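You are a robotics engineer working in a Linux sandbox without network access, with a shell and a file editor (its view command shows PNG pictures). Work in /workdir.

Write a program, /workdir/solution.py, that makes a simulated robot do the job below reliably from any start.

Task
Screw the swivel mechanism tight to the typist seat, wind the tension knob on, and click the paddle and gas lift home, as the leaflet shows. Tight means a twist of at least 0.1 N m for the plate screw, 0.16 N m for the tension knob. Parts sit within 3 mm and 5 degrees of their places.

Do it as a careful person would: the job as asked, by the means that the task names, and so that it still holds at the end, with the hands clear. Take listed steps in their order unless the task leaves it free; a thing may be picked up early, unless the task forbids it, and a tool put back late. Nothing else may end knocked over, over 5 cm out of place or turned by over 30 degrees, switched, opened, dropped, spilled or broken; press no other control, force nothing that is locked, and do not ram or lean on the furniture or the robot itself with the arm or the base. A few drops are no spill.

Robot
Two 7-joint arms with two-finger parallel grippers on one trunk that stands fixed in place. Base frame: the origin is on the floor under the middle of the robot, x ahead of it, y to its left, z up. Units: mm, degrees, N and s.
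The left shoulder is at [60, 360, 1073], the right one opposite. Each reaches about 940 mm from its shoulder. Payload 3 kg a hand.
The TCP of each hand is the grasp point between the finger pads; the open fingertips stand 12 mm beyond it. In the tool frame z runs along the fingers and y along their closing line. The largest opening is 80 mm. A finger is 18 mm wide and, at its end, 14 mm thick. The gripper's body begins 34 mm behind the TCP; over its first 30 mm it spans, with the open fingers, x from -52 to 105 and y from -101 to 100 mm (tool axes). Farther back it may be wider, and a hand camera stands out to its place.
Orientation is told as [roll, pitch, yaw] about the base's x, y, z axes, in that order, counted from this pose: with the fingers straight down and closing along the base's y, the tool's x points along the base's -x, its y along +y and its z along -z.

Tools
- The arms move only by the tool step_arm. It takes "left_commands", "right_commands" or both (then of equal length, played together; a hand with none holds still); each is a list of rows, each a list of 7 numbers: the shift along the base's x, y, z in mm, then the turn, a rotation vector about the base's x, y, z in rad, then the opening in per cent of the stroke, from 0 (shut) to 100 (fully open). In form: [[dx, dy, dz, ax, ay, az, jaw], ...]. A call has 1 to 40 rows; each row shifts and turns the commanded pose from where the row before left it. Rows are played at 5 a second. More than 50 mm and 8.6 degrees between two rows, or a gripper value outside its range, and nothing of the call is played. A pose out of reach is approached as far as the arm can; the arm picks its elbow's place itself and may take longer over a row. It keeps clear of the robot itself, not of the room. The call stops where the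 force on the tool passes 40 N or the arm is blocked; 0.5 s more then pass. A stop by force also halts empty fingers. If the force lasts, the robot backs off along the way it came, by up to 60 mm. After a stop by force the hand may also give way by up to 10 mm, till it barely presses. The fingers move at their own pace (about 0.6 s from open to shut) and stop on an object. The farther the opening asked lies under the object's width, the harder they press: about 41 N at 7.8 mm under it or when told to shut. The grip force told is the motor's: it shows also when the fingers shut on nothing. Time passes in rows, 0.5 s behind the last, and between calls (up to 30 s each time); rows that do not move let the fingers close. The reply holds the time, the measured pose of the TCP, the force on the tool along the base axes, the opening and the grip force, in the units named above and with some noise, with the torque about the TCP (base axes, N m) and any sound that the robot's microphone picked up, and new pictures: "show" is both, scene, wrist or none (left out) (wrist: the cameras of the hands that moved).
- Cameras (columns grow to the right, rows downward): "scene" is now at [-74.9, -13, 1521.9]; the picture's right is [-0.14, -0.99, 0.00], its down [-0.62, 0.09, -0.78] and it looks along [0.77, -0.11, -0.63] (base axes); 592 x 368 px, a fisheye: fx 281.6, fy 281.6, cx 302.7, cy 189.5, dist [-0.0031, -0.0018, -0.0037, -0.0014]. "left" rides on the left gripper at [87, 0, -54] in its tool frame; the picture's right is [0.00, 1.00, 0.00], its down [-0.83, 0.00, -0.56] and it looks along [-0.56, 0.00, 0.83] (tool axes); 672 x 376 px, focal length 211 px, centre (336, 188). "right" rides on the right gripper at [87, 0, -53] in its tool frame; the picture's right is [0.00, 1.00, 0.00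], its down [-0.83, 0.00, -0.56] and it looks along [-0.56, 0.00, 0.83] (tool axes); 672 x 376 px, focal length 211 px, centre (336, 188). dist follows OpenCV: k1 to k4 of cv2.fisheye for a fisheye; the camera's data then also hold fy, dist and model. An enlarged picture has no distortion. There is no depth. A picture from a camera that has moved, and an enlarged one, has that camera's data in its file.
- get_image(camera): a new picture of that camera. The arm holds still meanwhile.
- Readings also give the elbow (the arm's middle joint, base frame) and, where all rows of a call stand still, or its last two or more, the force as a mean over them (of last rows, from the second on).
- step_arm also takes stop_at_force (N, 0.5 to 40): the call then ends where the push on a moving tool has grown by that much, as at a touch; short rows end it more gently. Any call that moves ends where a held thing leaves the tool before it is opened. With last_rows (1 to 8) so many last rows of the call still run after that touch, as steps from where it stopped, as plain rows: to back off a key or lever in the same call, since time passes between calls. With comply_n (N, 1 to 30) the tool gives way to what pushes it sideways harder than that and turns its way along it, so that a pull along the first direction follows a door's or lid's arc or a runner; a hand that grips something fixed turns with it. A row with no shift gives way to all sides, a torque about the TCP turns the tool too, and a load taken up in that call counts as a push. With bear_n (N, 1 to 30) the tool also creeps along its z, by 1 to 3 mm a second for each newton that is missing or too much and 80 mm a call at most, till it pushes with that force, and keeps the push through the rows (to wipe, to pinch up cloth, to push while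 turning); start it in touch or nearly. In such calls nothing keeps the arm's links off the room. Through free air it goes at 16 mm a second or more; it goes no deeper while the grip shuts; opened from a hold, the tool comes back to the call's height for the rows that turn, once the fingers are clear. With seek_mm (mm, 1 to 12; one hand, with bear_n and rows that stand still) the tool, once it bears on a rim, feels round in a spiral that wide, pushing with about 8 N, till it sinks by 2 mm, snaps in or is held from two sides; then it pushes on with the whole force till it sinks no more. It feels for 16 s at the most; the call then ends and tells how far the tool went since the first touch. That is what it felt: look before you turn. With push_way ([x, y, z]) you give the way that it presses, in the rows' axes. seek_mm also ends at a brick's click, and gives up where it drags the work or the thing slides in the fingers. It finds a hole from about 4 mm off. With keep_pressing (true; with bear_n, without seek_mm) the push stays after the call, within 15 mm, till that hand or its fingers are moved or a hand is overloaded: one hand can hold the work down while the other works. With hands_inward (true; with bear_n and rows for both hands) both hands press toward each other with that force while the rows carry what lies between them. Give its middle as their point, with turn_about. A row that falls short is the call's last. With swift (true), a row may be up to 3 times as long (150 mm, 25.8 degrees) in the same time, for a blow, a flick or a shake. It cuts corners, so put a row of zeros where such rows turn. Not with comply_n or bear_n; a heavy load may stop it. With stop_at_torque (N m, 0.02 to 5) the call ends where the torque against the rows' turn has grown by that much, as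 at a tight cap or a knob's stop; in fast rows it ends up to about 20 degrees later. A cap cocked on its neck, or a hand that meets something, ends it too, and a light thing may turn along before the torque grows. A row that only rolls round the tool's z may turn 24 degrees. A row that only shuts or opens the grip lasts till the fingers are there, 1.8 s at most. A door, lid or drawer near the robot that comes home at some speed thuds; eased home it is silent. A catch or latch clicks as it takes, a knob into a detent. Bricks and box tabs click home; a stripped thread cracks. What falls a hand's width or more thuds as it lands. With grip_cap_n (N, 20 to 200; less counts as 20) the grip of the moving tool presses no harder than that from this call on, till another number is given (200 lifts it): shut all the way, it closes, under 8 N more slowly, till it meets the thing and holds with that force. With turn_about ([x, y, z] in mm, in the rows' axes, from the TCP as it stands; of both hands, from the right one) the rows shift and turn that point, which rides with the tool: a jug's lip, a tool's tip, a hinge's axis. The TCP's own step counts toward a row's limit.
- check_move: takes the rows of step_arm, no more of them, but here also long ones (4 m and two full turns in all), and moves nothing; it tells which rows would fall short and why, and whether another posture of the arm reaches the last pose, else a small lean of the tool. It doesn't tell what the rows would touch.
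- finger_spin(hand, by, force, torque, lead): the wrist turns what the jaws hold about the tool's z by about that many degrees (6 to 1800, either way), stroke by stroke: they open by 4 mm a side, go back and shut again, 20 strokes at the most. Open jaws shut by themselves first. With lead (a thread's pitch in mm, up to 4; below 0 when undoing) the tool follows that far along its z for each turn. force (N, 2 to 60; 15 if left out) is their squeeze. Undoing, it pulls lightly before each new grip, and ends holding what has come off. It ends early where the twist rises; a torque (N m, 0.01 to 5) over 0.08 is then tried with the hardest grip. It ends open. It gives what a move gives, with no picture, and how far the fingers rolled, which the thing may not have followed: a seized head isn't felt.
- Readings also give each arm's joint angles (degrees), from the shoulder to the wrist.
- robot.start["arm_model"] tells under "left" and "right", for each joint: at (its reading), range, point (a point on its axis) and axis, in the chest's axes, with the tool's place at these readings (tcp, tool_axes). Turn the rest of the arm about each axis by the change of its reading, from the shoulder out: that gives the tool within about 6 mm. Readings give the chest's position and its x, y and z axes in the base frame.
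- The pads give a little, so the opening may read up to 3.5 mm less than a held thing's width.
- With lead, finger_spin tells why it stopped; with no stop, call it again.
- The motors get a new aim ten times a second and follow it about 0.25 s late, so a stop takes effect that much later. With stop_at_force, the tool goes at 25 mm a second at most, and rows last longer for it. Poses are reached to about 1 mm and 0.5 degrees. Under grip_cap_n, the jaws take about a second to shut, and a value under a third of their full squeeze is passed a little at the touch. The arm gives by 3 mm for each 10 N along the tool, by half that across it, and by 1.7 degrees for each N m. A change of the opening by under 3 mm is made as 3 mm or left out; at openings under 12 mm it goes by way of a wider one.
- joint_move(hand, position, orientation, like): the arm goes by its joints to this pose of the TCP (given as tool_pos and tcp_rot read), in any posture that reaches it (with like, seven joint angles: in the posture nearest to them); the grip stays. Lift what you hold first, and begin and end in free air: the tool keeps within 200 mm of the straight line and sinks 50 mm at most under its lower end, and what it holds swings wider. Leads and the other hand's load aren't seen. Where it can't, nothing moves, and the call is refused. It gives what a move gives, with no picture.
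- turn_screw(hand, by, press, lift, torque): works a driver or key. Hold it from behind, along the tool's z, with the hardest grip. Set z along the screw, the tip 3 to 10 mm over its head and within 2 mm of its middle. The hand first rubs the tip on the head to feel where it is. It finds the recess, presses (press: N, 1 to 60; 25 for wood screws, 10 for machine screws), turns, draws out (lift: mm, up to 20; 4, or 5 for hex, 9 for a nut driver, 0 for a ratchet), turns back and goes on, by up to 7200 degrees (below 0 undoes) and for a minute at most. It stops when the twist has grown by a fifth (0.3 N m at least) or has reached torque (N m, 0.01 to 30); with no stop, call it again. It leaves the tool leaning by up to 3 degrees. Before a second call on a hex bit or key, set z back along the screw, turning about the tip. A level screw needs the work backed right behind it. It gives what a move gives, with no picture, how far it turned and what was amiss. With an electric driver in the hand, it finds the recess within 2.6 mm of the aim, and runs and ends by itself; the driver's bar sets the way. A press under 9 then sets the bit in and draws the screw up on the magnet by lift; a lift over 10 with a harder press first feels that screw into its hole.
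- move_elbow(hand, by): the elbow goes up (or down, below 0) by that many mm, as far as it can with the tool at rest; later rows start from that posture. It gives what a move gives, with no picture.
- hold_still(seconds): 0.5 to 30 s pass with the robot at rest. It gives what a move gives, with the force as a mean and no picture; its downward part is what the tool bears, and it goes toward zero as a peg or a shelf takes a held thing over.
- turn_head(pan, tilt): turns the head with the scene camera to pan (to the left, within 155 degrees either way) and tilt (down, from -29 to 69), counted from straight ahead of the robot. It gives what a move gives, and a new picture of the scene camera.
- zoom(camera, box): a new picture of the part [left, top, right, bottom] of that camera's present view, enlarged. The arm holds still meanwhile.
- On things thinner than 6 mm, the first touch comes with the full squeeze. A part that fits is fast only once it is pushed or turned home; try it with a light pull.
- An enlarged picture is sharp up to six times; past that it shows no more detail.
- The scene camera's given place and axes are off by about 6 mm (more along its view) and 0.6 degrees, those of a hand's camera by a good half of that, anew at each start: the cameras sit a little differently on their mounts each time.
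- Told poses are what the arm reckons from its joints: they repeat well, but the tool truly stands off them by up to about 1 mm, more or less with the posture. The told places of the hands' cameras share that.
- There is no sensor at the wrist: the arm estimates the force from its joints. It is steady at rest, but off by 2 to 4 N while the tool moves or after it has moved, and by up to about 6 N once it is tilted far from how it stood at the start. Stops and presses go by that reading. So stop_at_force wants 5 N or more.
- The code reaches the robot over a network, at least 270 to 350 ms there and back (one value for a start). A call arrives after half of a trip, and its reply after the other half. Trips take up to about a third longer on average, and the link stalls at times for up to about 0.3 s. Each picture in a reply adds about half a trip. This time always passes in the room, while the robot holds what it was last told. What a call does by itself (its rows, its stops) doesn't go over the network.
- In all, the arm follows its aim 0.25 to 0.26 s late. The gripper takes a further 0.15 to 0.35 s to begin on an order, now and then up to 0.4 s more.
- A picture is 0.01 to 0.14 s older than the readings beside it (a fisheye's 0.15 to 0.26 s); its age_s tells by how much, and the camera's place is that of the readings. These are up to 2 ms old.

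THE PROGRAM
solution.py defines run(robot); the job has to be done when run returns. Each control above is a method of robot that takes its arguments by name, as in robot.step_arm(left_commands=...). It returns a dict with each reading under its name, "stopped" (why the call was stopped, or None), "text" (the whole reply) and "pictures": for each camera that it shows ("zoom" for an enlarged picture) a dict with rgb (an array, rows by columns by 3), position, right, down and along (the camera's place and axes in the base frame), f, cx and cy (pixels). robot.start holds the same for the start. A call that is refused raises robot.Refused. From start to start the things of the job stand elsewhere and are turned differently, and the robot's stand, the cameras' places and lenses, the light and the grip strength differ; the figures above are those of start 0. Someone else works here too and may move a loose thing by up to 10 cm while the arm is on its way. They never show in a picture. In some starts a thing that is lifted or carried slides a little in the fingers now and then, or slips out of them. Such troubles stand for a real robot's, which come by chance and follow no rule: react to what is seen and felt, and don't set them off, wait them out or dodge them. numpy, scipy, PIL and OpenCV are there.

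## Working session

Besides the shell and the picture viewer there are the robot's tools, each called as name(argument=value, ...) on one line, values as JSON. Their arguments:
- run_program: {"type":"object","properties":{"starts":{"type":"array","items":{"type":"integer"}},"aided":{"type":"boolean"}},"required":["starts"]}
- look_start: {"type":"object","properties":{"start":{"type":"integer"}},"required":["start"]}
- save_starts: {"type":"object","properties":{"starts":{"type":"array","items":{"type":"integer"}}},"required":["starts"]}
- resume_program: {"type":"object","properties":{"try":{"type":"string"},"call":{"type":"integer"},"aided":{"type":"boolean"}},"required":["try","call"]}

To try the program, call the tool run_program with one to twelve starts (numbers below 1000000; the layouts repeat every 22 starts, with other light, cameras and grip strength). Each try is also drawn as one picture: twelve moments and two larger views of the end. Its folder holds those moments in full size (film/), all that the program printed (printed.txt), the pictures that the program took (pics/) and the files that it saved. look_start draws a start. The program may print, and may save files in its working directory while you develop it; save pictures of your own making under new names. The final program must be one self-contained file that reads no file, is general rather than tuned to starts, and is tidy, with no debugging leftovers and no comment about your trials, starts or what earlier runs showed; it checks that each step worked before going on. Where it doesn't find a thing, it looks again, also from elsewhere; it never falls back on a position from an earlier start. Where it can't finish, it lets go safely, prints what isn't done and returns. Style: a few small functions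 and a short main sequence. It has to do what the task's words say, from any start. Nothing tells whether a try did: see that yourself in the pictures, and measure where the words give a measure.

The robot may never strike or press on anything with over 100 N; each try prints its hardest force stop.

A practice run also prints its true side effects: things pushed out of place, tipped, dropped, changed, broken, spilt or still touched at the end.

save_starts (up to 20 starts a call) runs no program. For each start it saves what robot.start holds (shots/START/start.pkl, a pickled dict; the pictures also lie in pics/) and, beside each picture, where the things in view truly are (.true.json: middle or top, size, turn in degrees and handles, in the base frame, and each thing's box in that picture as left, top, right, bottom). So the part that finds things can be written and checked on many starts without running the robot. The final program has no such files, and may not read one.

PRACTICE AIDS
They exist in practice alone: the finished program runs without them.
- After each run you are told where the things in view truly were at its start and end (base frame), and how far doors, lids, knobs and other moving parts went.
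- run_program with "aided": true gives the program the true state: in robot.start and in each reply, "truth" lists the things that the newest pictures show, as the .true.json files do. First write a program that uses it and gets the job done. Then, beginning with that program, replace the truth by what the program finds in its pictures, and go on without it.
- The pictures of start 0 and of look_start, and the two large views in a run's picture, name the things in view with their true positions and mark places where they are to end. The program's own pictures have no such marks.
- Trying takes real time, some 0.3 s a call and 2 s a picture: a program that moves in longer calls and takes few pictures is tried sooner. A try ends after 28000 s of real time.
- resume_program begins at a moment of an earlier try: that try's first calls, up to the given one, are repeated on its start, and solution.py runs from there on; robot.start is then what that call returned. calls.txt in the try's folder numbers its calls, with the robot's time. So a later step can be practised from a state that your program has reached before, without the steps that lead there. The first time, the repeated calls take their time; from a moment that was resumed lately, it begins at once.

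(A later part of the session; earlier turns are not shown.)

```bash
cd /workdir && wc -l src/*.py && cat src/a_head.py src/b_parts.py src/c_view.py
```

```text
  106 src/a_head.py
   48 src/b_parts.py
  205 src/c_view.py
  174 src/d_arm.py
  178 src/e_scene.py
  233 src/f_find.py
  284 src/g_handle.py
  138 src/h_steps.py
  228 src/i_assemble.py
   94 src/j_finish.py
   60 src/k_main.py
 1748 total
"""Assemble the typist seat as the leaflet shows: mechanism, four screws, knob, paddle, gas lift.

Lengths are in mm, angles in degrees and forces in N. A pose is a 4 x 4 matrix in the base frame.
"""
from collections import namedtuple
from contextlib import suppress
from itertools import chain, islice, product

import cv2
import numpy as np
from scipy.optimize import least_squares
from scipy.spatial.transform import Rotation


class Trouble(Exception):
    """A step did not come out as it should."""


# ---------------------------------------------------------------- geometry

UP = np.array([0, 0, 1.0])


def shift(x=0.0, y=0.0, z=0.0):
    pose = np.eye(4)
    pose[:3, 3] = x, y, z
    return pose


def turn(axes, *angles):
    pose = np.eye(4)
    pose[:3, :3] = Rotation.from_euler(axes, angles if len(angles) > 1 else angles[0], degrees=True).as_matrix()
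    return pose


def level(x, y, z, yaw=0.0):
    return shift(x, y, z) @ turn('z', yaw)


def nudge(x):
    """The pose of a shift x[:3] and a rotation vector x[3:]."""
    pose = shift(*x[:3])
    pose[:3, :3] = Rotation.from_rotvec(x[3:], degrees=True).as_matrix()
    return pose


def apply(pose, points):
    return np.asarray(points, float) @ pose[:3, :3].T + pose[:3, 3]


def at(pose):
    return pose[:3, 3].copy()


def inverse(pose):
    return np.linalg.inv(pose)


def length(vector):
    return np.linalg.norm(vector, axis=-1)


def apart(first, second, points):
    """How far the points move at the most from one pose to the other."""
    return length(apply(first, points) - apply(second, points)).max()


def bearing(vector):
    return np.degrees(np.arctan2(vector[1], vector[0]))


def yaw_of(pose):
    return bearing(pose[:3, 0])


def wrap(angle):
    return (angle + 180) % 360 - 180


def spun(pose, yaw):
    """The pose, turned about the upright through its origin."""
    return level(*at(pose), yaw) @ shift(*-at(pose)) @ pose


def hand_at(point, yaw, lean=0.0, roll=0.0):
    """The tool over a point, its camera toward yaw; it leans to the camera's side and rolls to a finger's."""
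    return level(*point, yaw) @ turn('YX', lean, roll + 180)


def ring(radius, z, x=0.0, y=0.0, count=32):
    angle = np.linspace(0, 2 * np.pi, count, endpoint=False)
    return np.c_[x + radius * np.cos(angle), y + radius * np.sin(angle), np.full(count, z)]


def lathe(*profile, x=0.0, y=0.0):
    return np.vstack([ring(radius, z, x, y) for radius, z in profile])


def prism(half_outline, bottom, top):
    """A convex piece whose outline is mirrored about the y axis."""
    return np.array([(side * x, y, z) for x, y in half_outline for side in (1, -1) for z in (bottom, top)], float)


def box(xs, ys, zs):
    return np.array([(x, y, z) for x in xs for y in ys for z in zs], float)



# ---------------------------------------------------------------- the parts, each in its own frame

# pieces: convex point sets that make up its outline; rests: the ways it lies on a level;
# grain: its finest detail; sure: the share of its outline that a picture has to show
Part = namedtuple('Part', 'name pieces rests grain sure')

# The hands keep MARGIN from all things; the tops of the bench and the seat are drawn that much too low.
BENCH_HEIGHT, SEAT_HEIGHT, PLATE, MARGIN = 740.0, 55.0, 3.0, 2.0
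SEAT = box((-175, 175), (-162, 162), (-SEAT_HEIGHT, -MARGIN))
HOLES = np.array([[-56, -58, 0], [56, -58, 0], [70, 58, 0], [-70, 58, 0]], float)
STUD, SOCKET, TAB = np.array([0, -42, 59.0]), np.array([0, 27, 60.0]), np.array([124.8, -1.9, 43.0])
SCREW_TIP, DRIVER_TIP, LIFT_TIP = np.array([0, 0, -14.7]), np.array([0, 0, -220.0]), np.array([0, 0, -116.0])

MECHANISM = Part('mechanism', [prism([(84, 74), (84, 44), (46, 26)], 0, PLATE), prism([(46, 26), (46, -29)], 0, PLATE),
                               prism([(46, -29), (70, -45), (70, -74)], 0, PLATE), prism([(24, 58), (24, -62)], 3, 28),
                               lathe((18.5, 28), (18.5, 60), y=27), box((25, 130), (-5.5, 1.5), (16, 18))],
                 [shift()], 2.0, 0.5)
SCREW = Part('screw', [lathe((5.25, -2), (5.25, 2), (3.9, 3.1)), lathe((2.1, -14.7), (2.9, -13.7), (2.9, -2))],
             [shift(z=5.2) @ turn('y', 78)], 0.4, 0.62)
KNOB = Part('knob', [lathe((19.7, 0), (20.7, 3), (20.7, 23), (19, 27))], [shift()], 1.2, 0.82)
PADDLE = Part('paddle', [prism([(8.7, -10), (8.7, 10)], 0, 20), prism([(8.1, 10), (10.9, 28)], 0, 9),
                         prism([(10.9, 28), (18.7, 44), (21.1, 56), (18.3, 67), (8, 72)], 0, 9)],
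              [shift()], 1.2, 0.78)
LIFT = Part('gas lift', [lathe((12, -116), (13.3, -113), (14, -85), (14, -40)), lathe((25, -40), (25, 40), (23, 73))],
            [shift(z=25) @ turn('y', 90), shift(z=116), shift(z=79) @ turn('y', 180)], 2.0, 0.5)
DRIVER = Part('driver', [box((-21, 21), (-21, 21), (-134, 0)), box((-38, 28), (-6, 6), (-126, -110)),
                         lathe((0.7, -220), (3, -215), (3, -134))], [shift(z=226)], 1.2, 0.5)
BIT = Part('bit', [lathe((0.7, 0), (3, 5), (3, 16))], [], 0.2, 0.42)
KNOB_TRAVEL = 11.5

# How a knob and a paddle may lie after a fall, and how a paddle is set down so that it tips onto its underside.
KNOB_UPSIDE_DOWN, KNOB_ON_SIDE = shift(z=27) @ turn('x', 180), shift(z=20.7) @ turn('x', 90) @ shift(z=-13.5)
PADDLE_UPSIDE_DOWN = shift(y=10) @ turn('x', -10) @ shift(0, -10, 20) @ turn('y', 180)
PADDLE_ON_TIP = turn('x', -62) @ shift(y=-72)
TAB_END = Part('tab', [box((-3.9, 3.9), (-1, 1), (0,))], [], 0.12, 0.5)
HEAD_TOP, HEAD_RING, RECESS, HEAD_OVER_PLATE, HEAD_SEATED = np.array([0, 0, 3.1]), 4.4, 2.9, 6.0, 1.2

# What is fixed to the bench, counted from the point of the bench under the electric driver.
BENCH = box((-289, 235), (-194, 790), (-40, 0))
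FIXTURES = {'bench': box((-289, 600), (-600, 1200), (-40, -MARGIN)), 'rack': box((-34, 34), (-138, 52), (0, 72)),
            'hand driver': box((-18, 18), (-103, -67), (72, 196)),
            'strip': box((-244, -94), (13, 43), (0, 16)), 'block': box((-216, -162), (-109, -35), (0, 34)),
            'leaflet': box((235, 400), (-100, 700), (0, 290)), 'other work': box((-289, 400), (790, 1200), (0, 80))}
SAFE_ON_BENCH = 85.0
LIFT_STAND, RACK_HOLE = np.array([-189, -72, 34.0]), np.array([0, 0, 72.0])
UPRIGHTS = [lathe((12, 28), (12, 58), y=STUD[1]), box((120, 130), (-4, 0), (16, 43))]

# ---------------------------------------------------------------- pictures

class View:
    """A picture without distortion, with the place of its camera."""

    def __init__(self, picture, mount=np.eye(4)):
        self.rgb = picture['rgb'].astype(np.float32)
        self.f, self.centre = picture['f'], np.array([picture['cx'], picture['cy']])
        self.told = shift(*picture['position'])
        self.told[:3, :3] = Rotation.from_matrix(np.c_[picture['right'], picture['down'], picture['along']]).as_matrix()
        self.pose = self.told @ mount

    def project(self, points):
        seen = (np.asarray(points, float) - at(self.pose)) @ self.pose[:3, :3]
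        return self.centre + self.f * seen[..., :2] / np.maximum(seen[..., 2:], 1)

    def cast(self, points, z):
        """Where the lines of sight through the points meet the level z."""
        rays = np.asarray(points, float) - at(self.pose)
        return at(self.pose) + rays * (z - self.pose[2, 3]) / rays[..., 2:]

    def read(self, pixels, image):
        pixels = (pixels - 0.5).astype(np.float32)
        return cv2.remap(image, pixels[..., 0], pixels[..., 1], cv2.INTER_LINEAR, borderValue=(np.nan,) * 3)

    def plan(self, image, centre, half, step):
        """The image as seen from straight above on the level of centre, and the place of each of its pixels."""
        xs, ys = (np.arange(-h, h + step / 2, step) for h in np.broadcast_to(half, 2))
        grid = centre + np.stack(np.meshgrid(xs, ys, [0], indexing='ij'), -1)[:, :, 0]
        pixel = length(centre - at(self.pose)) / self.f
        return self.read(self.project(grid), blur(image, 0.4 * step / pixel)), grid

    def light(self):
        return np.log(self.rgb.mean(2) + 8)

    def warmth(self):
        """High on brass and wood, middling on the bench, low on black and grey; shadows change it little."""
        logs = np.log(blur(self.rgb, 0.7) + 8)
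        return (logs[..., 0] + logs[..., 1]) / 2 - logs[..., 2]

    def shade(self):
        """High on black and grey things, also where they gleam; low on the bench, also in shadow."""
        return -self.light() - 3 * self.warmth()

    def colours(self):
        """Brightness and two hues, scaled so that their edges count alike."""
        logs = np.log(self.rgb + 12)
        return logs @ np.array([[1 / 3, 1.5, 2], [1 / 3, 1.5, -2], [1 / 3, -3, 0]], np.float32)

    def red(self):
        hue = self.colours()[..., 2]
        return (hue - np.median(hue) > 1.5).astype(np.uint8)

    def gleam(self):
        return (self.rgb.mean(2) / 255) ** 2

    def gold(self):
        return self.rgb[..., 0] * 1.5 - self.rgb[..., 2]


def blur(image, sigma):
    return cv2.GaussianBlur(image, (0, 0), max(sigma, 0.1))


def contrast(image, inside, outside):
    """At each pixel, the mean under one mask less the mean under another."""
    kernel = (inside / inside.sum() - outside / outside.sum()).astype(np.float32)
    return cv2.filter2D(np.nan_to_num(image, nan=np.nanmedian(image)), -1, kernel)


def round_spots(image, step, inside, outside):
    """The contrast between two bands of radii."""
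    size = int(outside[1] / step) + 1
    radius = np.hypot(*np.mgrid[-size:size + 1, -size:size + 1]) * step
    return contrast(image, *((radius >= low) & (radius <= high) for low, high in (inside, outside)))


def match_pattern(spots, grid, pattern, yaws):
    """The level pose at which the weakest spot under the pattern is strongest, and that strength."""
    step, best = grid[1, 0, 0] - grid[0, 0, 0], (None, -np.inf)
    for yaw in yaws:
        moves = [np.array([[1, 0, -y], [0, 1, -x]]) for x, y, _ in apply(turn('z', yaw), pattern) / step]
        weakest = np.min([cv2.warpAffine(spots, move, spots.shape[::-1]) for move in moves], 0)
        if weakest.max() > best[1]:
            best = level(*grid.reshape(-1, 3)[weakest.argmax()], yaw), weakest.max()
    return best


def fit_circle(view, image, centre, radius, window):
    """The centre of a level disc that is brighter in the image than its surround, or None."""
    centre, spokes, wanted = np.array(centre, float), ring(1, 0, count=48), radius
    for reach in (window, window / 2, window / 3):
        radii = radius + np.arange(-reach, reach, 0.05)
        profiles = view.read(view.project(centre + spokes[:, None] * radii[:, None]), image)
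        if np.isnan(profiles).any():
            return None
        fall = -np.gradient(cv2.GaussianBlur(profiles, (0, 0), 5, sigmaY=0.01), axis=1)
        edge, terms = radii[fall.argmax(1)], np.c_[spokes[:, :2], np.ones(len(spokes))]
        fit = least_squares(lambda x: terms @ x - edge, [0, 0, radius], loss='cauchy', f_scale=reach / 6)
        centre[:2], radius = centre[:2] + fit.x[:2], fit.x[2]
    return centre if np.median(abs(fit.fun)) < 0.3 and abs(radius - wanted) < 0.9 else None


def fit_level(pattern, points):
    """The level pose that lays the pattern on the points."""
    cross = (points - points.mean(0)).T @ (pattern - pattern.mean(0))
    spin = turn('z', bearing([cross[0, 0] + cross[1, 1], cross[1, 0] - cross[0, 1]]))
    return shift(*points.mean(0) - apply(spin, pattern.mean(0))) @ spin


def hull(points):
    return cv2.convexHull(points.astype(np.float32), returnPoints=False)[:, 0]


def silhouette(view, pieces, pose, middle, step, size):
    """The part's mask in a plan around middle."""
    mask = np.zeros((2 * size + 1,) * 2, np.float32)
    for piece in pieces:
        flat = (view.cast(apply(pose, piece), middle[2]) - middle)[:, 1::-1] / step + size
        cv2.fillConvexPoly(mask, np.round(flat[hull(flat)] * 16).astype(np.int32), 1, shift=4)
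    return mask


def edge_field(image, sigma):
    """Edge directions as complex numbers of twice their angle, whichever side is the brighter."""
    down, across = np.gradient(blur(image, sigma).reshape(*image.shape[:2], -1), axis=(0, 1))
    return np.nan_to_num(((down + 1j * across) ** 2).sum(2))


def match_shape(view, part, poses, reach):
    """Scores and poses, the best first, that fit the edges in the view; the poses given slide on their level."""
    points, step = np.vstack(part.pieces), part.grain
    placed = apply(poses[0], points)
    middle = np.array([*at(poses[0])[:2], placed[hull(view.project(placed)), 2].mean()])
    size = int(max(length(view.cast(apply(pose, points), middle[2]) - middle).max() for pose in poses) / step) + 5
    image, grid = view.plan(view.colours(), middle, reach + min(size, 200) * step, step)
    field = edge_field(image, 1.2)
    if size > 200 or not field.any():
        return []
    field /= abs(field) + 4 * np.median(abs(field[field != 0])) + 1e-4
    scores = []
    for pose in poses:
        kernel = edge_field(silhouette(view, part.pieces, pose, middle, step, size), 1.2)
        scores.append(sum(cv2.filter2D(take(field), -1, take(kernel), borderType=cv2.BORDER_CONSTANT)
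                          for take in (np.real, np.imag)) / abs(kernel).sum())
    best, which = np.max(scores, 0), np.argmax(scores, 0)
    peaks = (best == cv2.dilate(best, np.ones((15, 15)))) & (abs(grid - middle).max(2) <= reach) & (best > 0.2)
    return sorted(((score, shift(*spot - middle) @ poses[k]) for score, spot, k in
                   zip(best[peaks], grid[peaks], which[peaks])), key=lambda match: -match[0])


def shape_in(view, part, pose, reach):
    """Where the part is seen, near a pose and on its level; or None."""
    found = match_shape(view, part, [pose], reach)
    return at(found[0][1]) if found and found[0][0] > part.sure else None


def circle(radius, sure=0.5):
    return Part('circle', [ring(radius, 0)], [], 0.07 * radius ** 0.5, sure)


def outline(view, pieces, pose, spacing):
    """Points of the part that lie on its outline in the view, and the outward normals there."""
    flats = [view.project(apply(pose, piece)) for piece in pieces]
    hulls = [flat[hull(flat)].astype(np.float32) for flat in flats]
    points, normals = [], []
    for piece, flat, own in zip(pieces, flats, hulls):
        order = hull(flat)
        order = np.r_[order, order[0]]
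        run = np.r_[0, np.cumsum(length(np.diff(flat[order], axis=0)))]
        for s in np.arange(spacing / 2, run[-1], spacing):
            k = np.searchsorted(run, s) - 1
            share, (a, b) = (s - run[k]) / (run[k + 1] - run[k]), order[k:k + 2]
            edge = flat[b] - flat[a]
            normal = np.array([edge[1], -edge[0]]) / length(edge)
            probe = tuple(map(float, flat[a] + share * edge + 1.5 * normal))
            if all(cv2.pointPolygonTest(other, probe, False) < 0 for other in hulls):
                points.append(piece[a] + share * (piece[b] - piece[a]))
                normals.append(normal)
    return np.array(points), np.array(normals)


def edges_near(view, pieces, pose, window, bright):
    """Outline points of the part, their normals, how far along these the view has an edge, and its weight."""
    scale = view.f / length(at(pose) - at(view.pose))
    points, normals = outline(view, pieces, pose, 4)
    pixels, steps = view.project(apply(pose, points)), np.linspace(-window, window, 41) * scale
    image = blur(view.gleam() if bright else view.colours(), window * scale / 8)
    slope = np.nan_to_num(np.gradient(view.read(pixels[:, None] + normals[:, None] * steps[:, None], image), axis=1))
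    fall = -slope if bright else length(slope)
    weights = np.sqrt(np.clip(fall.max(1) / max(np.percentile(fall.max(1), 60), 1e-9), 0, 1)) / scale
    return points, normals, (pixels * normals).sum(1) + steps[fall.argmax(1)], weights


def fit_outline(view, pieces, place, stiffness, windows, bright=False):
    """The pose place(x) that fits the edges in the view best; the stiffness holds each part of x near zero."""
    x = np.zeros(len(stiffness))
    for window in windows:
        points, normals, found, weights = edges_near(view, pieces, place(x), window, bright)

        def misses(x):
            return np.r_[((view.project(apply(place(x), points)) * normals).sum(1) - found) * weights, x * stiffness]
        x = least_squares(misses, x, loss='cauchy', f_scale=window / 5).x
    return place(x)
```

```bash
cd /workdir && cat src/d_arm.py src/e_scene.py
```

```text
# ---------------------------------------------------------------- the arms

CAMERA = np.array([[0, -0.829, -0.559, 87], [1, 0, 0, 0], [0, -0.559, 0.829, -54], [0, 0, 0, 1]])
STROKE, FINGERTIP, LONGEST_STRETCH = 80.0, 12.5, 708.0
PLAIN_POSTURE = [0, -20, 0, 140, 0, 60, 0]
HAND = np.vstack([box((-18, 0, 18), np.linspace(-94, 94, 15), (-34,)), box((-20, 20), (-102, 102), (-45, -75, -105)),
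                  box((-20, 20), (-60, -30, 30, 60), (-65, -100)), box((-52, -36), (-17, 0, 17), (-45, -63, -82)),
                  [(x, y, z) for x, z in ((95, -48), (73, -61), (107, -68), (84, -81), (55, -80)) for y in (-13, 0, 13)],
                  box((35, 62), (-80,), (-106, -145)), box((80,), (-50,), (-106, -145)),
                  *(ring(radius, z, count=12) for radius, z in ((45, -112), (46, -140), (55, -170), (62, -210), (62, -260)))])


def fingers(opening):
    inner = opening / 2
    return np.vstack([box((-9, 0, 9), (-inner - thickness, -inner, inner, inner + thickness), (z,))
                      for z, thickness in ((FINGERTIP, 14), (3, 14), (-6, 16), (-20, 26))])


class Arm:
    """One arm with its gripper and its camera."""

    def __init__(self, robot, side, readings, sounds):
        self.robot, self.side, self.readings, self.sounds = robot, side, readings, sounds
        self.sign = 1 if side == 'left' else -1
        self.shoulder = np.add(readings['chest position'], readings['arm_model'][side]['point'][0])
        self.mount, self.bench = np.eye(4), BENCH_HEIGHT
        self.opening, self.aim = min(self.width, STROKE), self.pose
        self.home, self.load, self.held = hand_at((350, 450 * self.sign, 1150), 180), None, None

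    @property
    def pose(self):
        return shift(*self.readings[self.side + '_tool_pos']) @ turn('xyz', *self.readings[self.side + '_tcp_rot']) \
            @ turn('y', 180)

    @property
    def width(self):
        return self.readings[self.side + '_gripper_width']

    @property
    def force(self):
        return np.array(self.readings[self.side + '_contact_force'])

    @property
    def winding(self):
        return abs(self.readings[self.side + '_joint angles'][0])

    def call(self, control, **arguments):
        reply = getattr(self.robot, control)(**arguments)
        self.readings.update(reply)
        self.sounds += [line for line in reply['text'].splitlines() if line.startswith('heard')]
        return reply

    def use(self, control, **arguments):
        """A control that moves this hand by itself."""
        reply = self.call(control, hand=self.side, **arguments)
        self.aim = self.pose
        return reply

    def outward(self, point):
        return bearing(point - self.shoulder)

    def wrist(self, pose):
        """Where the wrist lies when it is turned toward the shoulder."""
        flange = apply(pose, [0, 0, -207])
        aside = np.cross(pose[:3, 2], np.cross(self.shoulder - flange, pose[:3, 2]))
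        return flange + 88 * aside / length(aside)

    def overreach(self, pose):
        return length(self.wrist(pose) - self.shoulder) - LONGEST_STRETCH

    def split(self, pose):
        """The tool's lean as a rotation vector, and its yaw from the middle of the last joint's range."""
        axis = np.cross([0, 0, -1], pose[:3, 2])
        lean = axis / max(length(axis), 1e-9) * np.degrees(np.arctan2(length(axis), -pose[2, 2]))
        return lean, wrap(yaw_of(nudge(np.r_[0, 0, 0, -lean]) @ pose) - self.outward(at(pose)) - 135 * self.sign)

    def reaches(self, pose):
        """A hand that is nearly level has to point away from the shoulder, or the forearm would lie low."""
        level_inward = pose[2, 2] > -0.6 and abs(wrap(bearing(pose[:3, 2]) - self.outward(at(pose)))) > 70
        return self.overreach(pose) <= 0 and abs(self.split(pose)[1]) <= 150 and not level_inward

    def path(self, start, end, step=40.0, rows=1):
        """Poses along a straight move, one for each row; the hand turns the way that its last joint allows."""
        (lean0, yaw0), (lean1, yaw1) = self.split(start), self.split(end)
        yaw0, yaw1 = (yaw + self.outward(at(pose)) + 135 * self.sign for yaw, pose in ((yaw0, start), (yaw1, end)))
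        if abs(wrap(yaw1 - yaw0)) < 15:
            yaw1 = yaw0 + wrap(yaw1 - yaw0)
        angle = abs(yaw1 - yaw0) + length(lean1 - lean0)
        count = int(np.ceil(max(length(at(end) - at(start)) / step, angle / min(8, step), rows)))
        return [nudge(np.r_[at(start) + s * (at(end) - at(start)), lean0 + s * (lean1 - lean0)])
                @ hand_at((0, 0, 0), yaw0 + s * (yaw1 - yaw0)) for s in np.arange(1, count + 1) / count]

    def drawn_in(self, pose):
        """The pose, moved toward the shoulder as far as the arm's length demands."""
        inward = (self.shoulder - self.wrist(pose)) * [1, 1, 0]
        return shift(*inward / length(inward) * 1.1 * max(self.overreach(pose), 0)) @ pose

    def commands(self, poses):
        poses = [self.aim] + list(poses)
        return {self.side + '_commands': [
            [*map(float, at(b) - at(a)), *map(float, Rotation.from_matrix(b[:3, :3] @ a[:3, :3].T).as_rotvec()),
             float(self.opening / STROKE * 100)] for a, b in zip(poses, poses[1:])]}

    def can_follow(self, poses):
        """Whether the joints allow all of these poses, one after the other."""
        some = poses[::-1][::len(poses) // 40 + 1][::-1]
        return 'every row is in reach' in self.robot.check_move(**self.commands(some))['text']

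    def arrived(self, goal, reply):
        """Keep track of the commanded pose; after a stop or a push it is the measured one."""
        near = not reply['stopped'] and length(at(self.pose) - at(goal)) < 1.2
        self.aim = shift(*0.25 * (at(self.pose) - at(goal))) @ goal if near else self.pose

    def play(self, poses, **options):
        for first in range(0, len(poses), 40):
            part = poses[first:first + 40]
            reply = self.call('step_arm', **self.commands(part), **options)
            self.arrived(part[-1], reply)
            if reply['stopped']:
                break
        return reply

    def follow(self, poses):
        stopped = self.play(poses)['stopped']
        if not stopped and length(at(self.pose) - at(poses[-1])) > 3:
            stopped = self.play(self.path(self.aim, poses[-1], 8))['stopped']
        if stopped or length(at(self.pose) - at(poses[-1])) > 8:
            raise Trouble(f'the {self.side} hand did not get where it should: {stopped or "out of reach"}')

    def move(self, *goals, step=40.0):
        self.follow([pose for a, b in zip((self.aim,) + goals, goals) for pose in self.path(a, b, step)])

    def settle(self, goal, tip=(0, 0, 0)):
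        """Come down on a pose until the readings show that a point in the tool's frame is over its place."""
        for _ in range(8):
            aim = shift(*(goal - self.pose)[:3, :3] @ tip) @ goal
            self.move(shift(z=2) @ aim, aim, step=3)
            if length((apply(self.pose, tip) - apply(goal, tip))[:2]) <= 0.35:
                break

    def feel(self, goal, force=6, step=1.0):
        """Move slowly; tells whether something was touched on the way."""
        stopped = self.play(self.path(self.aim, goal, step), stop_at_force=force)['stopped']
        if stopped and 'force' not in stopped:
            raise Trouble(f'the {self.side} hand was stopped: {stopped}')
        return bool(stopped)

    def press(self, force, poses, **options):
        """Push straight down with a force while going through some poses."""
        self.play(poses, bear_n=force, push_way=[0, 0, -1], **options)
        self.aim = self.pose

    def bear(self, force, rows=8, **options):
        self.press(force, [self.aim] * rows, **options)

    def ease(self):
        """Take a push off again."""
        self.bear(2)

    def grip(self, opening):
        self.opening = opening
        self.play([self.aim] * 4)
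        return self.width

    def shoot(self, point, half):
        """An enlarged picture that shows so many mm to each side of a point."""
        seen = apply(inverse(self.pose @ CAMERA @ self.mount), point)
        size = np.array([336.0, 188.0])
        reach = size * np.clip(211 * half / max(seen[2], 1) / size[1], 1 / 6, 1)
        middle = np.clip(size + 211 * seen[:2] / max(seen[2], 1), reach, 2 * size - reach)
        reply = self.robot.zoom(camera=self.side, box=[*map(float, middle - reach), *map(float, middle + reach)])
        return View(reply['pictures']['zoom'], self.mount)


# ---------------------------------------------------------------- the workplace, and moving about in it

def solid(pose, points, rounding=0.0):
    """The box around some points, with its upright edges rounded."""
    half = np.ptp(points, axis=0) / 2
    return inverse(pose @ shift(*points.min(0) + half)), half, min(rounding, *half[:2])


def gap(solids, points):
    """How far each point is from the nearest solid."""
    inward, half, rounding = (np.array(each)[:, None] for each in zip(*solids))
    beyond = abs(np.atleast_2d(points) @ inward[:, 0, :3, :3].transpose(0, 2, 1) + inward[..., :3, 3]) - half
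    flat = beyond[..., :2] + rounding[..., None]
    return np.maximum(length(np.maximum(flat, 0)) + np.minimum(flat.max(-1), 0) - rounding, beyond[..., 2]).min(0)


class Thing:
    """A part, where it was last seen or put, whether it is in its place, and whether it is fast there."""

    def __init__(self, part):
        self.part, self.pose, self.fitted, self.fast = part, None, False, False

    def solids(self):
        pieces = self.part.pieces + (UPRIGHTS if self.part is MECHANISM else [])
        return [solid(self.pose, piece, 99 * (len(piece) > 30)) for piece in pieces]


class Scene:
    """The two arms and all that is known of the things around them."""

    def __init__(self, robot):
        readings = dict(robot.start)
        self.robot, self.seat, self.station, self.hold, self.sounds = robot, None, None, None, []
        self.arms = self.left, self.right = [Arm(robot, side, readings, self.sounds) for side in ('left', 'right')]
        self.mechanism, self.knob, self.paddle, self.lift, self.driver = map(
            Thing, (MECHANISM, KNOB, PADDLE, LIFT, DRIVER))
        self.screws = [Thing(SCREW) for _ in HOLES]
        self.retrying, self.chance = False, np.random.default_rng(0)

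    def whim(self):
        """A small cost by chance, so that a step that is begun anew tries other grips and other views."""
        return self.chance.uniform(0, 7) * self.retrying

    def heard(self, *words):
        return any(word in sound for word in words for sound in self.sounds)

    def things(self):
        loads = [arm.load for arm in self.arms]
        return [thing for thing in (self.mechanism, self.knob, self.paddle, self.lift, self.driver, *self.screws)
                if thing.pose is not None and thing not in loads]

    def loose(self):
        """The larger parts that still lie on the bench."""
        return [thing for thing in self.things()
                if thing.part in (MECHANISM, KNOB, PADDLE, LIFT) and self.inside(at(thing.pose))[0] < 0]

    def solids(self, *but):
        solids = [solid(self.station, points) for name, points in FIXTURES.items() if name not in but]
        solids += [] if 'seat' in but else [solid(self.seat, SEAT, 60)]
        return solids + [each for thing in self.things() if thing not in but for each in thing.solids()]

    def walls(self, thing, point=None):
        """The solids around a thing, or around a point for it, without the one that it rests on."""
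        on_seat = self.inside(at(thing.pose) if point is None else point)[0] > 0
        return self.solids(thing, 'bench', *['seat'] * int(on_seat))

    def nearer(self, point):
        return self.left if point[1] > 0 else self.right

    def other(self, arm):
        return self.right if arm is self.left else self.left

    def inside(self, point):
        """How far a point is inside the outline of the seat, and inside that of the bench."""
        return [-gap([solid(pose, np.r_[outline + [0, 0, 2000], outline - [0, 0, 2000]], rounding)], [*point[:2], 0])[0]
                for pose, outline, rounding in ((self.seat, SEAT, 60), (self.station, BENCH, 0))]

    def move_seat(self, pose):
        """Note a new pose of the seat; what lies on it has gone along."""
        for thing in self.things():
            if self.inside(at(thing.pose))[0] > 0:
                thing.pose = pose @ inverse(self.seat) @ thing.pose
        self.seat = pose

    def squared_seat(self):
        """The seat's pose, turned by quarters so that its x points away from the robot, and its half sizes."""
        quarters = round(yaw_of(self.seat) / 90)
        return self.seat @ turn('z', -90 * quarters), np.roll(SEAT.max(0)[:2], quarters)

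    def floor(self, arm, point):
        """The point of the bench, or of the seat's top, under a point."""
        return np.array([*point[:2], arm.bench + SEAT_HEIGHT * (self.inside(point)[0] > 0)])


def room(solids, arm, pose, opening=None):
    """The least gap between the solids and the hand with its load, if it stood at the pose."""
    points = [HAND, fingers(arm.opening if opening is None else opening)]
    points += [apply(arm.held, piece) for piece in arm.load.part.pieces] if arm.load else []
    return min(gap(solids, apply(pose, np.vstack(points))).min(), gap(solids, arm.wrist(pose))[0] - 70)


def backed(pose, distance=45):
    return pose @ shift(z=-distance)


def free(solids, arm, pose, opening=None):
    """Whether the hand can come down behind the pose and go into it along its fingers."""
    poses = chain((backed(pose, distance) for distance in (0, 15, 30, 45)),
                  (arm.drawn_in(shift(z=rise) @ backed(pose)) for rise in (25, 60, 120)))
    return arm.reaches(pose) and all(room(solids, arm, each, opening) > MARGIN for each in poses)


def way(scene, arm, start, goal):
    """Poses that go up, across and down to the goal, no higher than the things in between demand."""
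    solids = scene.solids()
    for height in max(start[2, 3], goal[2, 3]) + np.arange(0, 420, 15):
        first, last = (shift(z=height - pose[2, 3]) @ pose for pose in (start, goal))
        across = [arm.drawn_in(pose) for pose in [first] + arm.path(first, last, 25)]
        if all(room(solids, arm, pose) > 15 for pose in across):
            return arm.path(start, across[0]) + across[1:] + arm.path(across[-1], goal)
    raise Trouble(f'no free way for the {arm.side} hand')


def cross(scene, arm, goal):
    arm.follow(way(scene, arm, arm.aim, goal))


def park(scene, arm):
    """Bring the hand home; an arm whose shoulder has wound itself up takes its plain posture there."""
    try:
        if length(at(arm.aim) - at(arm.home)) > 20:
            cross(scene, arm, arm.home)
    except Trouble:
        if arm.winding < 150:
            raise
    if arm.winding > 70:
        with suppress(scene.robot.Refused):
            arm.use('joint_move', position=at(arm.home).tolist(), orientation=[0, 0, 0], like=PLAIN_POSTURE)


def get_ready(scene, arm):
    """Take the other hand out of the way, and see to it that this arm's shoulder has room to turn."""
    park(scene, scene.other(arm))
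    if arm.winding > 125:
        park(scene, arm)


def travel(scene, arm, goal):
    get_ready(scene, arm)
    cross(scene, arm, goal)


def can_visit(scene, arm, *poses):
    """Whether the arm's joints allow it to come behind each pose in turn, and to go into it."""
    get_ready(scene, arm)
    route = [arm.aim]
    for pose in poses:
        route += way(scene, arm, route[-1], backed(pose)) + [pose, backed(pose)]
    return arm.can_follow(route[1:])


def look(scene, arm, point, half, slant=0.0, side=0.0):
    """A picture of so many mm around a point, from above or at a slant from one side."""
    solids, options, wanted = scene.solids(), [], apply(turn('yz', slant, side), [0, 0, 1])
    for yaw, lean, off, farther in product(range(0, 360, 30), range(-45, 46, 15), (-16, -8, 0), (0, 60, 150)):
        camera = hand_at((0, 0, 0), yaw, lean) @ CAMERA
        back = -(camera @ turn('x', -off))[:3, 2]
        pose = hand_at(point + (130 + 1.3 * half + farther) * back - at(camera), yaw, lean)
        turning = abs(wrap(yaw - yaw_of(arm.aim)))
        cost = 60 * length(back - wanted) + 0.03 * turning + 0.1 * abs(lean) + 0.2 * farther
        options.append((cost + scene.whim(), pose))
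    for _, pose in sorted(options, key=lambda option: option[0]):
        if arm.reaches(pose) and all(room(solids, arm, shift(z=rise) @ pose) > 15 for rise in (0, 40, 80, 130)):
            travel(scene, arm, pose)
            return arm.shoot(point, half)
    raise Trouble(f'the {arm.side} hand finds no place to look from')
```

```bash
cd /workdir && cat src/f_find.py
```

```text
# ---------------------------------------------------------------- finding things

def inserts_in(view, seat, window=5.0):
    """The seat's brass inserts that the view shows, by their number."""
    gold, found = view.gold(), {}
    for k, guess in enumerate(apply(seat, HOLES)):
        image, grid = view.plan(gold, guess, window + 13, 0.5)
        spots = round_spots(image, 0.5, (4.5, 7.5), (9, 12))[26:-26, 26:-26]
        centre = fit_circle(view, gold, grid[26:-26, 26:-26].reshape(-1, 3)[spots.argmax()], 8, 2)
        if centre is not None:
            found[k] = centre
    return found


def seat_in(view, near, half):
    """The seat's pose from the pattern of its inserts, or None."""
    image, grid = view.plan(view.warmth() + view.light() / 3, near, half, 1.5)
    spots = cv2.dilate(round_spots(image, 1.5, (0, 8), (11, 20)), np.ones((3, 3)))
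    dark = blur(np.nan_to_num(view.plan(view.shade(), near, half, 1.5)[0], nan=-9), 12)
    pose, strength = match_pattern(spots * (dark > np.percentile(dark, 60)), grid, HOLES, np.arange(0, 360, 1.5))
    return pose if strength > 0.1 else None


def driver_in(view, near, half):
    """Roughly the point of the bench under the red driver, whose top is its highest red in the view; or None."""
    _, labels, stats, _ = cv2.connectedComponentsWithStats(view.red())
    for k in 1 + np.argsort(-stats[1:, cv2.CC_STAT_AREA]):
        left, top, width, height, _ = stats[k]
        pixel = np.array([np.nonzero(labels[top:top + width // 2] == k)[1].mean(), top + width / 3])
        foot = view.cast(apply(view.pose, np.r_[(pixel - view.centre) / view.f, 1]), near[2] + 226) - [0, 0, 226]
        if height > 1.5 * width and (abs(foot - near)[:2] < half).all():
            return foot
    return None


def cross_in(view, z):
    """The middle of the white cross on the driver's red top, or None."""
    _, labels, stats, middles = cv2.connectedComponentsWithStats(1 - view.red(), connectivity=4)
    light, areas = view.light(), stats[:, cv2.CC_STAT_AREA] * ((view.pose[2, 3] - z) / view.f) ** 2
    for k in np.nonzero((areas > 15) & (areas < 150))[0]:
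        if light[labels == k].mean() > np.median(light[labels == 0]) + 0.3:
            return view.cast(apply(view.pose, np.r_[(middles[k] + 0.5 - view.centre) / view.f, 1]), z)
    return None


def overview(scene):
    """Find the seat and the driver's station with the head camera."""
    for pan, tilt in ((0, 42), (-12, 38), (12, 46), (-25, 42)):
        scene.robot.turn_head(pan=pan, tilt=tilt)
        view = View(scene.robot.zoom(camera='scene', box=[170, 70, 440, 290])['pictures']['zoom'])
        scene.seat = seat_in(view, np.array([740, 0, BENCH_HEIGHT + SEAT_HEIGHT]), (260, 400))
        foot = None if scene.seat is None else driver_in(view, at(scene.seat) - [0, 270, SEAT_HEIGHT], (250, 220))
        if foot is not None:
            scene.station = shift(*foot + [22, 0, 0])
            scene.driver.pose = scene.station @ DRIVER.rests[0]
            return
    raise Trouble('the seat and the driver were not found')


def fit_mount(arm, sights, seat, top=None):
    """Set the camera's error on its mount from sights of the inserts; gives the seat's pose."""
    def misses(x):
        holes, terms = apply(seat @ level(*x[6:]), HOLES), [[0.1 * x[2] if top is None else 3 * (seat[2, 3] + x[8] - top)]]
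        for view, k, pixel in sights:
            view.pose = view.told @ nudge(x[:6])
            terms.append((view.project(holes[k]) - pixel) * length(holes[k] - at(view.pose)) / view.f)
        return np.concatenate(terms)
    fit = least_squares(misses, np.zeros(10), loss='cauchy', f_scale=0.5)
    if np.median(abs(fit.fun)) > 0.4:
        raise Trouble('the views of the inserts do not agree')
    arm.mount = nudge(fit.x[:6])
    return seat @ level(*fit.x[6:])


def calibrate(scene, arm):
    """Learn how the hand's camera sits and how high the bench is, by looking at the seat and touching it."""
    outward, sights = arm.outward(at(scene.seat)), []
    for distance, spin in ((230, 0), (200, -130), (200, 130), (130, 130), (130, 0), (130, -130)):
        aimed = hand_at(at(scene.seat), outward + 180, 25) @ turn('z', 180 - 135 * arm.sign + spin)
        travel(scene, arm, arm.drawn_in(aimed @ shift(z=-distance)))
        view = arm.shoot(at(scene.seat), 120 if sights else 200)
        scene.seat = scene.seat if sights else seat_in(view, at(scene.seat), 220)
        if scene.seat is None:
            raise Trouble('the seat was lost')
        sights += [(view, k, view.project(centre)) for k, centre in inserts_in(view, scene.seat, 14).items()]
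    if len(sights) < 14:
        raise Trouble('too few of the inserts were seen')
    scene.seat = fit_mount(arm, sights, scene.seat)
    touch = hand_at(at(scene.seat) + [0, 0, FINGERTIP], outward + 180) @ shift(100)
    arm.opening = 20
    travel(scene, arm, shift(z=12) @ touch)
    if not arm.feel(shift(z=-12) @ touch):
        raise Trouble('the seat was not felt')
    top = arm.pose[2, 3] - FINGERTIP
    arm.move(shift(z=20) @ touch)
    scene.seat, arm.bench = fit_mount(arm, sights, scene.seat, top), top - SEAT_HEIGHT


def find_driver(scene):
    arm = scene.right
    for slant, side in ((0, 0), (20, 180), (20, 90)):
        top = cross_in(look(scene, arm, at(scene.driver.pose), 70, slant, side), arm.bench + DRIVER.rests[0][2, 3])
        if top is not None:
            scene.driver.pose = shift(*top)
            return
    raise Trouble('the driver was not found')


def extent(part):
    return length(np.vstack(part.pieces)).max()


def sure(scene, thing, point):
    """The score that a match needs; the dark parts show less of their outline on the dark seat."""
    return thing.part.sure * (0.6 if thing.part is not SCREW and scene.inside(point)[0] > 0 else 1)


def refined(view, part, pose):
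    """The pose of a resting part, shifted and turned on its level till its outline fits the view."""
    def place(x):
        return shift(*x[:2]) @ spun(pose, x[2])
    return fit_outline(view, part.pieces, place, [0.02] * 3, np.multiply((4, 2, 1), part.grain))


def possible(scene, view, thing, pose):
    """Whether the thing could be seen at the pose: it is not hidden there, nor is another of its kind known there."""
    twins = [other for other in scene.things() if other.part is thing.part and other is not thing]
    line = np.linspace(at(pose) + 4 * UP, at(view.pose), 40)
    return gap(scene.solids(thing), line).min() > 0 and max(scene.inside(at(pose))) > -3 \
        and all(length(at(pose) - at(twin.pose)) > 14 for twin in twins)


def matches(scene, arm, view, thing, near, reach):
    """Scores and poses, the best first, at which the thing may rest on the level of a point."""
    part, found = thing.part, []
    for rest in part.rests:
        round_one = rest[2, 2] ** 2 > 0.99 and part in (KNOB, LIFT)
        poses = [level(*near, yaw) @ rest for yaw in range(0, 360, 360 if round_one else 6)]
        found += [(score, pose) for score, pose in match_shape(view, part, poses, reach)[:12]
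                  if abs(scene.floor(arm, at(pose))[2] - near[2]) < 9 and possible(scene, view, thing, pose)]
    return sorted(found, key=lambda match: -match[0])


def inspect(scene, arm, thing, point, looks=1):
    """Look closely, past the other things, whether the thing rests at a point; note its pose if so."""
    near, reach, others = scene.floor(arm, point), 15 + extent(thing.part) / 4, scene.solids(thing)

    def hidden(angles):
        line = near + np.outer(np.arange(15, 200, 5), apply(turn('yz', *angles), UP))
        return angles[0] / 6 - min(gap(others, line).min(), 9)
    for angles in sorted([(0, 0), *product((17, 33), range(0, 360, 45))], key=hidden)[:looks]:
        view = look(scene, arm, near, reach + extent(thing.part), *angles)
        for score, pose in matches(scene, arm, view, thing, near, reach)[:1]:
            if score > sure(scene, thing, near):
                thing.pose = refined(view, thing.part, pose)
                return True
    return False


def tiles(scene, arm, near, radius, half, seat_too):
    """Points that cover the bench, and the seat's top if asked, outward from a point."""
    steps = np.arange(-5, 6) * 1.25 * half
    for x, y in sorted(product(steps, steps), key=lambda step: np.hypot(1.3 * step[0], step[1])):
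        tile = near + [x, y, 0]
        on_seat, on_bench = scene.inside(tile)
        if np.hypot(x, y) < radius and length(tile - arm.shoulder) < 1050:
            if on_seat < half / 2 and on_bench > -half / 2:
                yield np.array([*tile[:2], arm.bench])
            if on_seat > -half / 2 and seat_too:
                yield np.array([*tile[:2], arm.bench + SEAT_HEIGHT])


def search(scene, arm, things, near, radius, sides=((0, 0), (25, 180), (25, -90))):
    """Look for like things around a point, first from above and then at a slant; tells whether all were found."""
    part, missing = things[0].part, list(things)
    half, seat_too = min(250 * part.grain, 230), things[0].pose is not None
    for (slant, side), tile in product(sides, tiles(scene, arm, near, radius, half, seat_too)):
        view = look(scene, arm, tile, half, slant, side)
        for score, pose in matches(scene, arm, view, missing[0], tile, 1.3 * half)[:5]:
            if score > min(sure(scene, missing[0], tile) - 0.04, 0.64) and possible(scene, view, missing[0], pose) \
                    and inspect(scene, arm, missing[0], at(pose)):
                missing.pop(0)
                if not missing:
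                    return True
    return False


def find(scene, arm, thing):
    """Look at the thing where it was; if it is not there, search around, and at last all over the bench."""
    if thing.pose is not None:
        last = at(thing.pose)
        if inspect(scene, arm, thing, last, 2) or search(scene, arm, [thing], last, 300):
            return
    if not any(search(scene, each, [thing], apply(scene.station, [-100, 250 + 280 * each.sign, 0]), 450)
               for each in (arm, scene.other(arm))):
        raise Trouble(f'the {thing.part.name} was not found')


def find_seat(scene, arm):
    """Measure the pose of the seat: by the mechanism once that is on it, before that by its inserts."""
    if scene.mechanism.fitted:
        was = scene.mechanism.pose
        find(scene, arm, scene.mechanism)
        seen, scene.mechanism.pose = scene.mechanism.pose, was
        return scene.move_seat(seen @ inverse(was) @ scene.seat)
    for slant in (0, 15, 25):
        near = scene.floor(arm, at(scene.seat))
        view = look(scene, arm, near, 110 + 4 * slant, slant, yaw_of(arm.aim) + 120)
        rough = seat_in(view, near, 220)
        found = {} if rough is None else inserts_in(view, rough)
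        if len(found) == len(HOLES):
            return scene.move_seat(fit_level(HOLES, np.array(list(found.values()))))
    raise Trouble('the inserts of the seat were not seen')


def survey(scene):
    """Find all that the job needs."""
    for arm in scene.arms:
        arm.move(shift(z=max(arm.home[2, 3] - arm.aim[2, 3], 0)) @ arm.aim, arm.home)
    overview(scene)
    calibrate(scene, scene.left)
    for thing, ahead in ((scene.mechanism, -130), (scene.paddle, 50), (scene.knob, 50)):
        search(scene, scene.left, [thing], apply(scene.station, [ahead, 580, 0]), 450)
    calibrate(scene, scene.right)
    find_driver(scene)
    scene.station = scene.driver.pose @ inverse(DRIVER.rests[0])
    search(scene, scene.right, [scene.lift], apply(scene.station, [-170, -100, 0]), 300)
    search(scene, scene.right, scene.screws, apply(scene.station, [-225, 0, 0]), 450, [(0, 0)])
    for thing in (scene.mechanism, scene.knob, scene.paddle, scene.lift):
        if thing.pose is None:
            find(scene, scene.left, thing)
```

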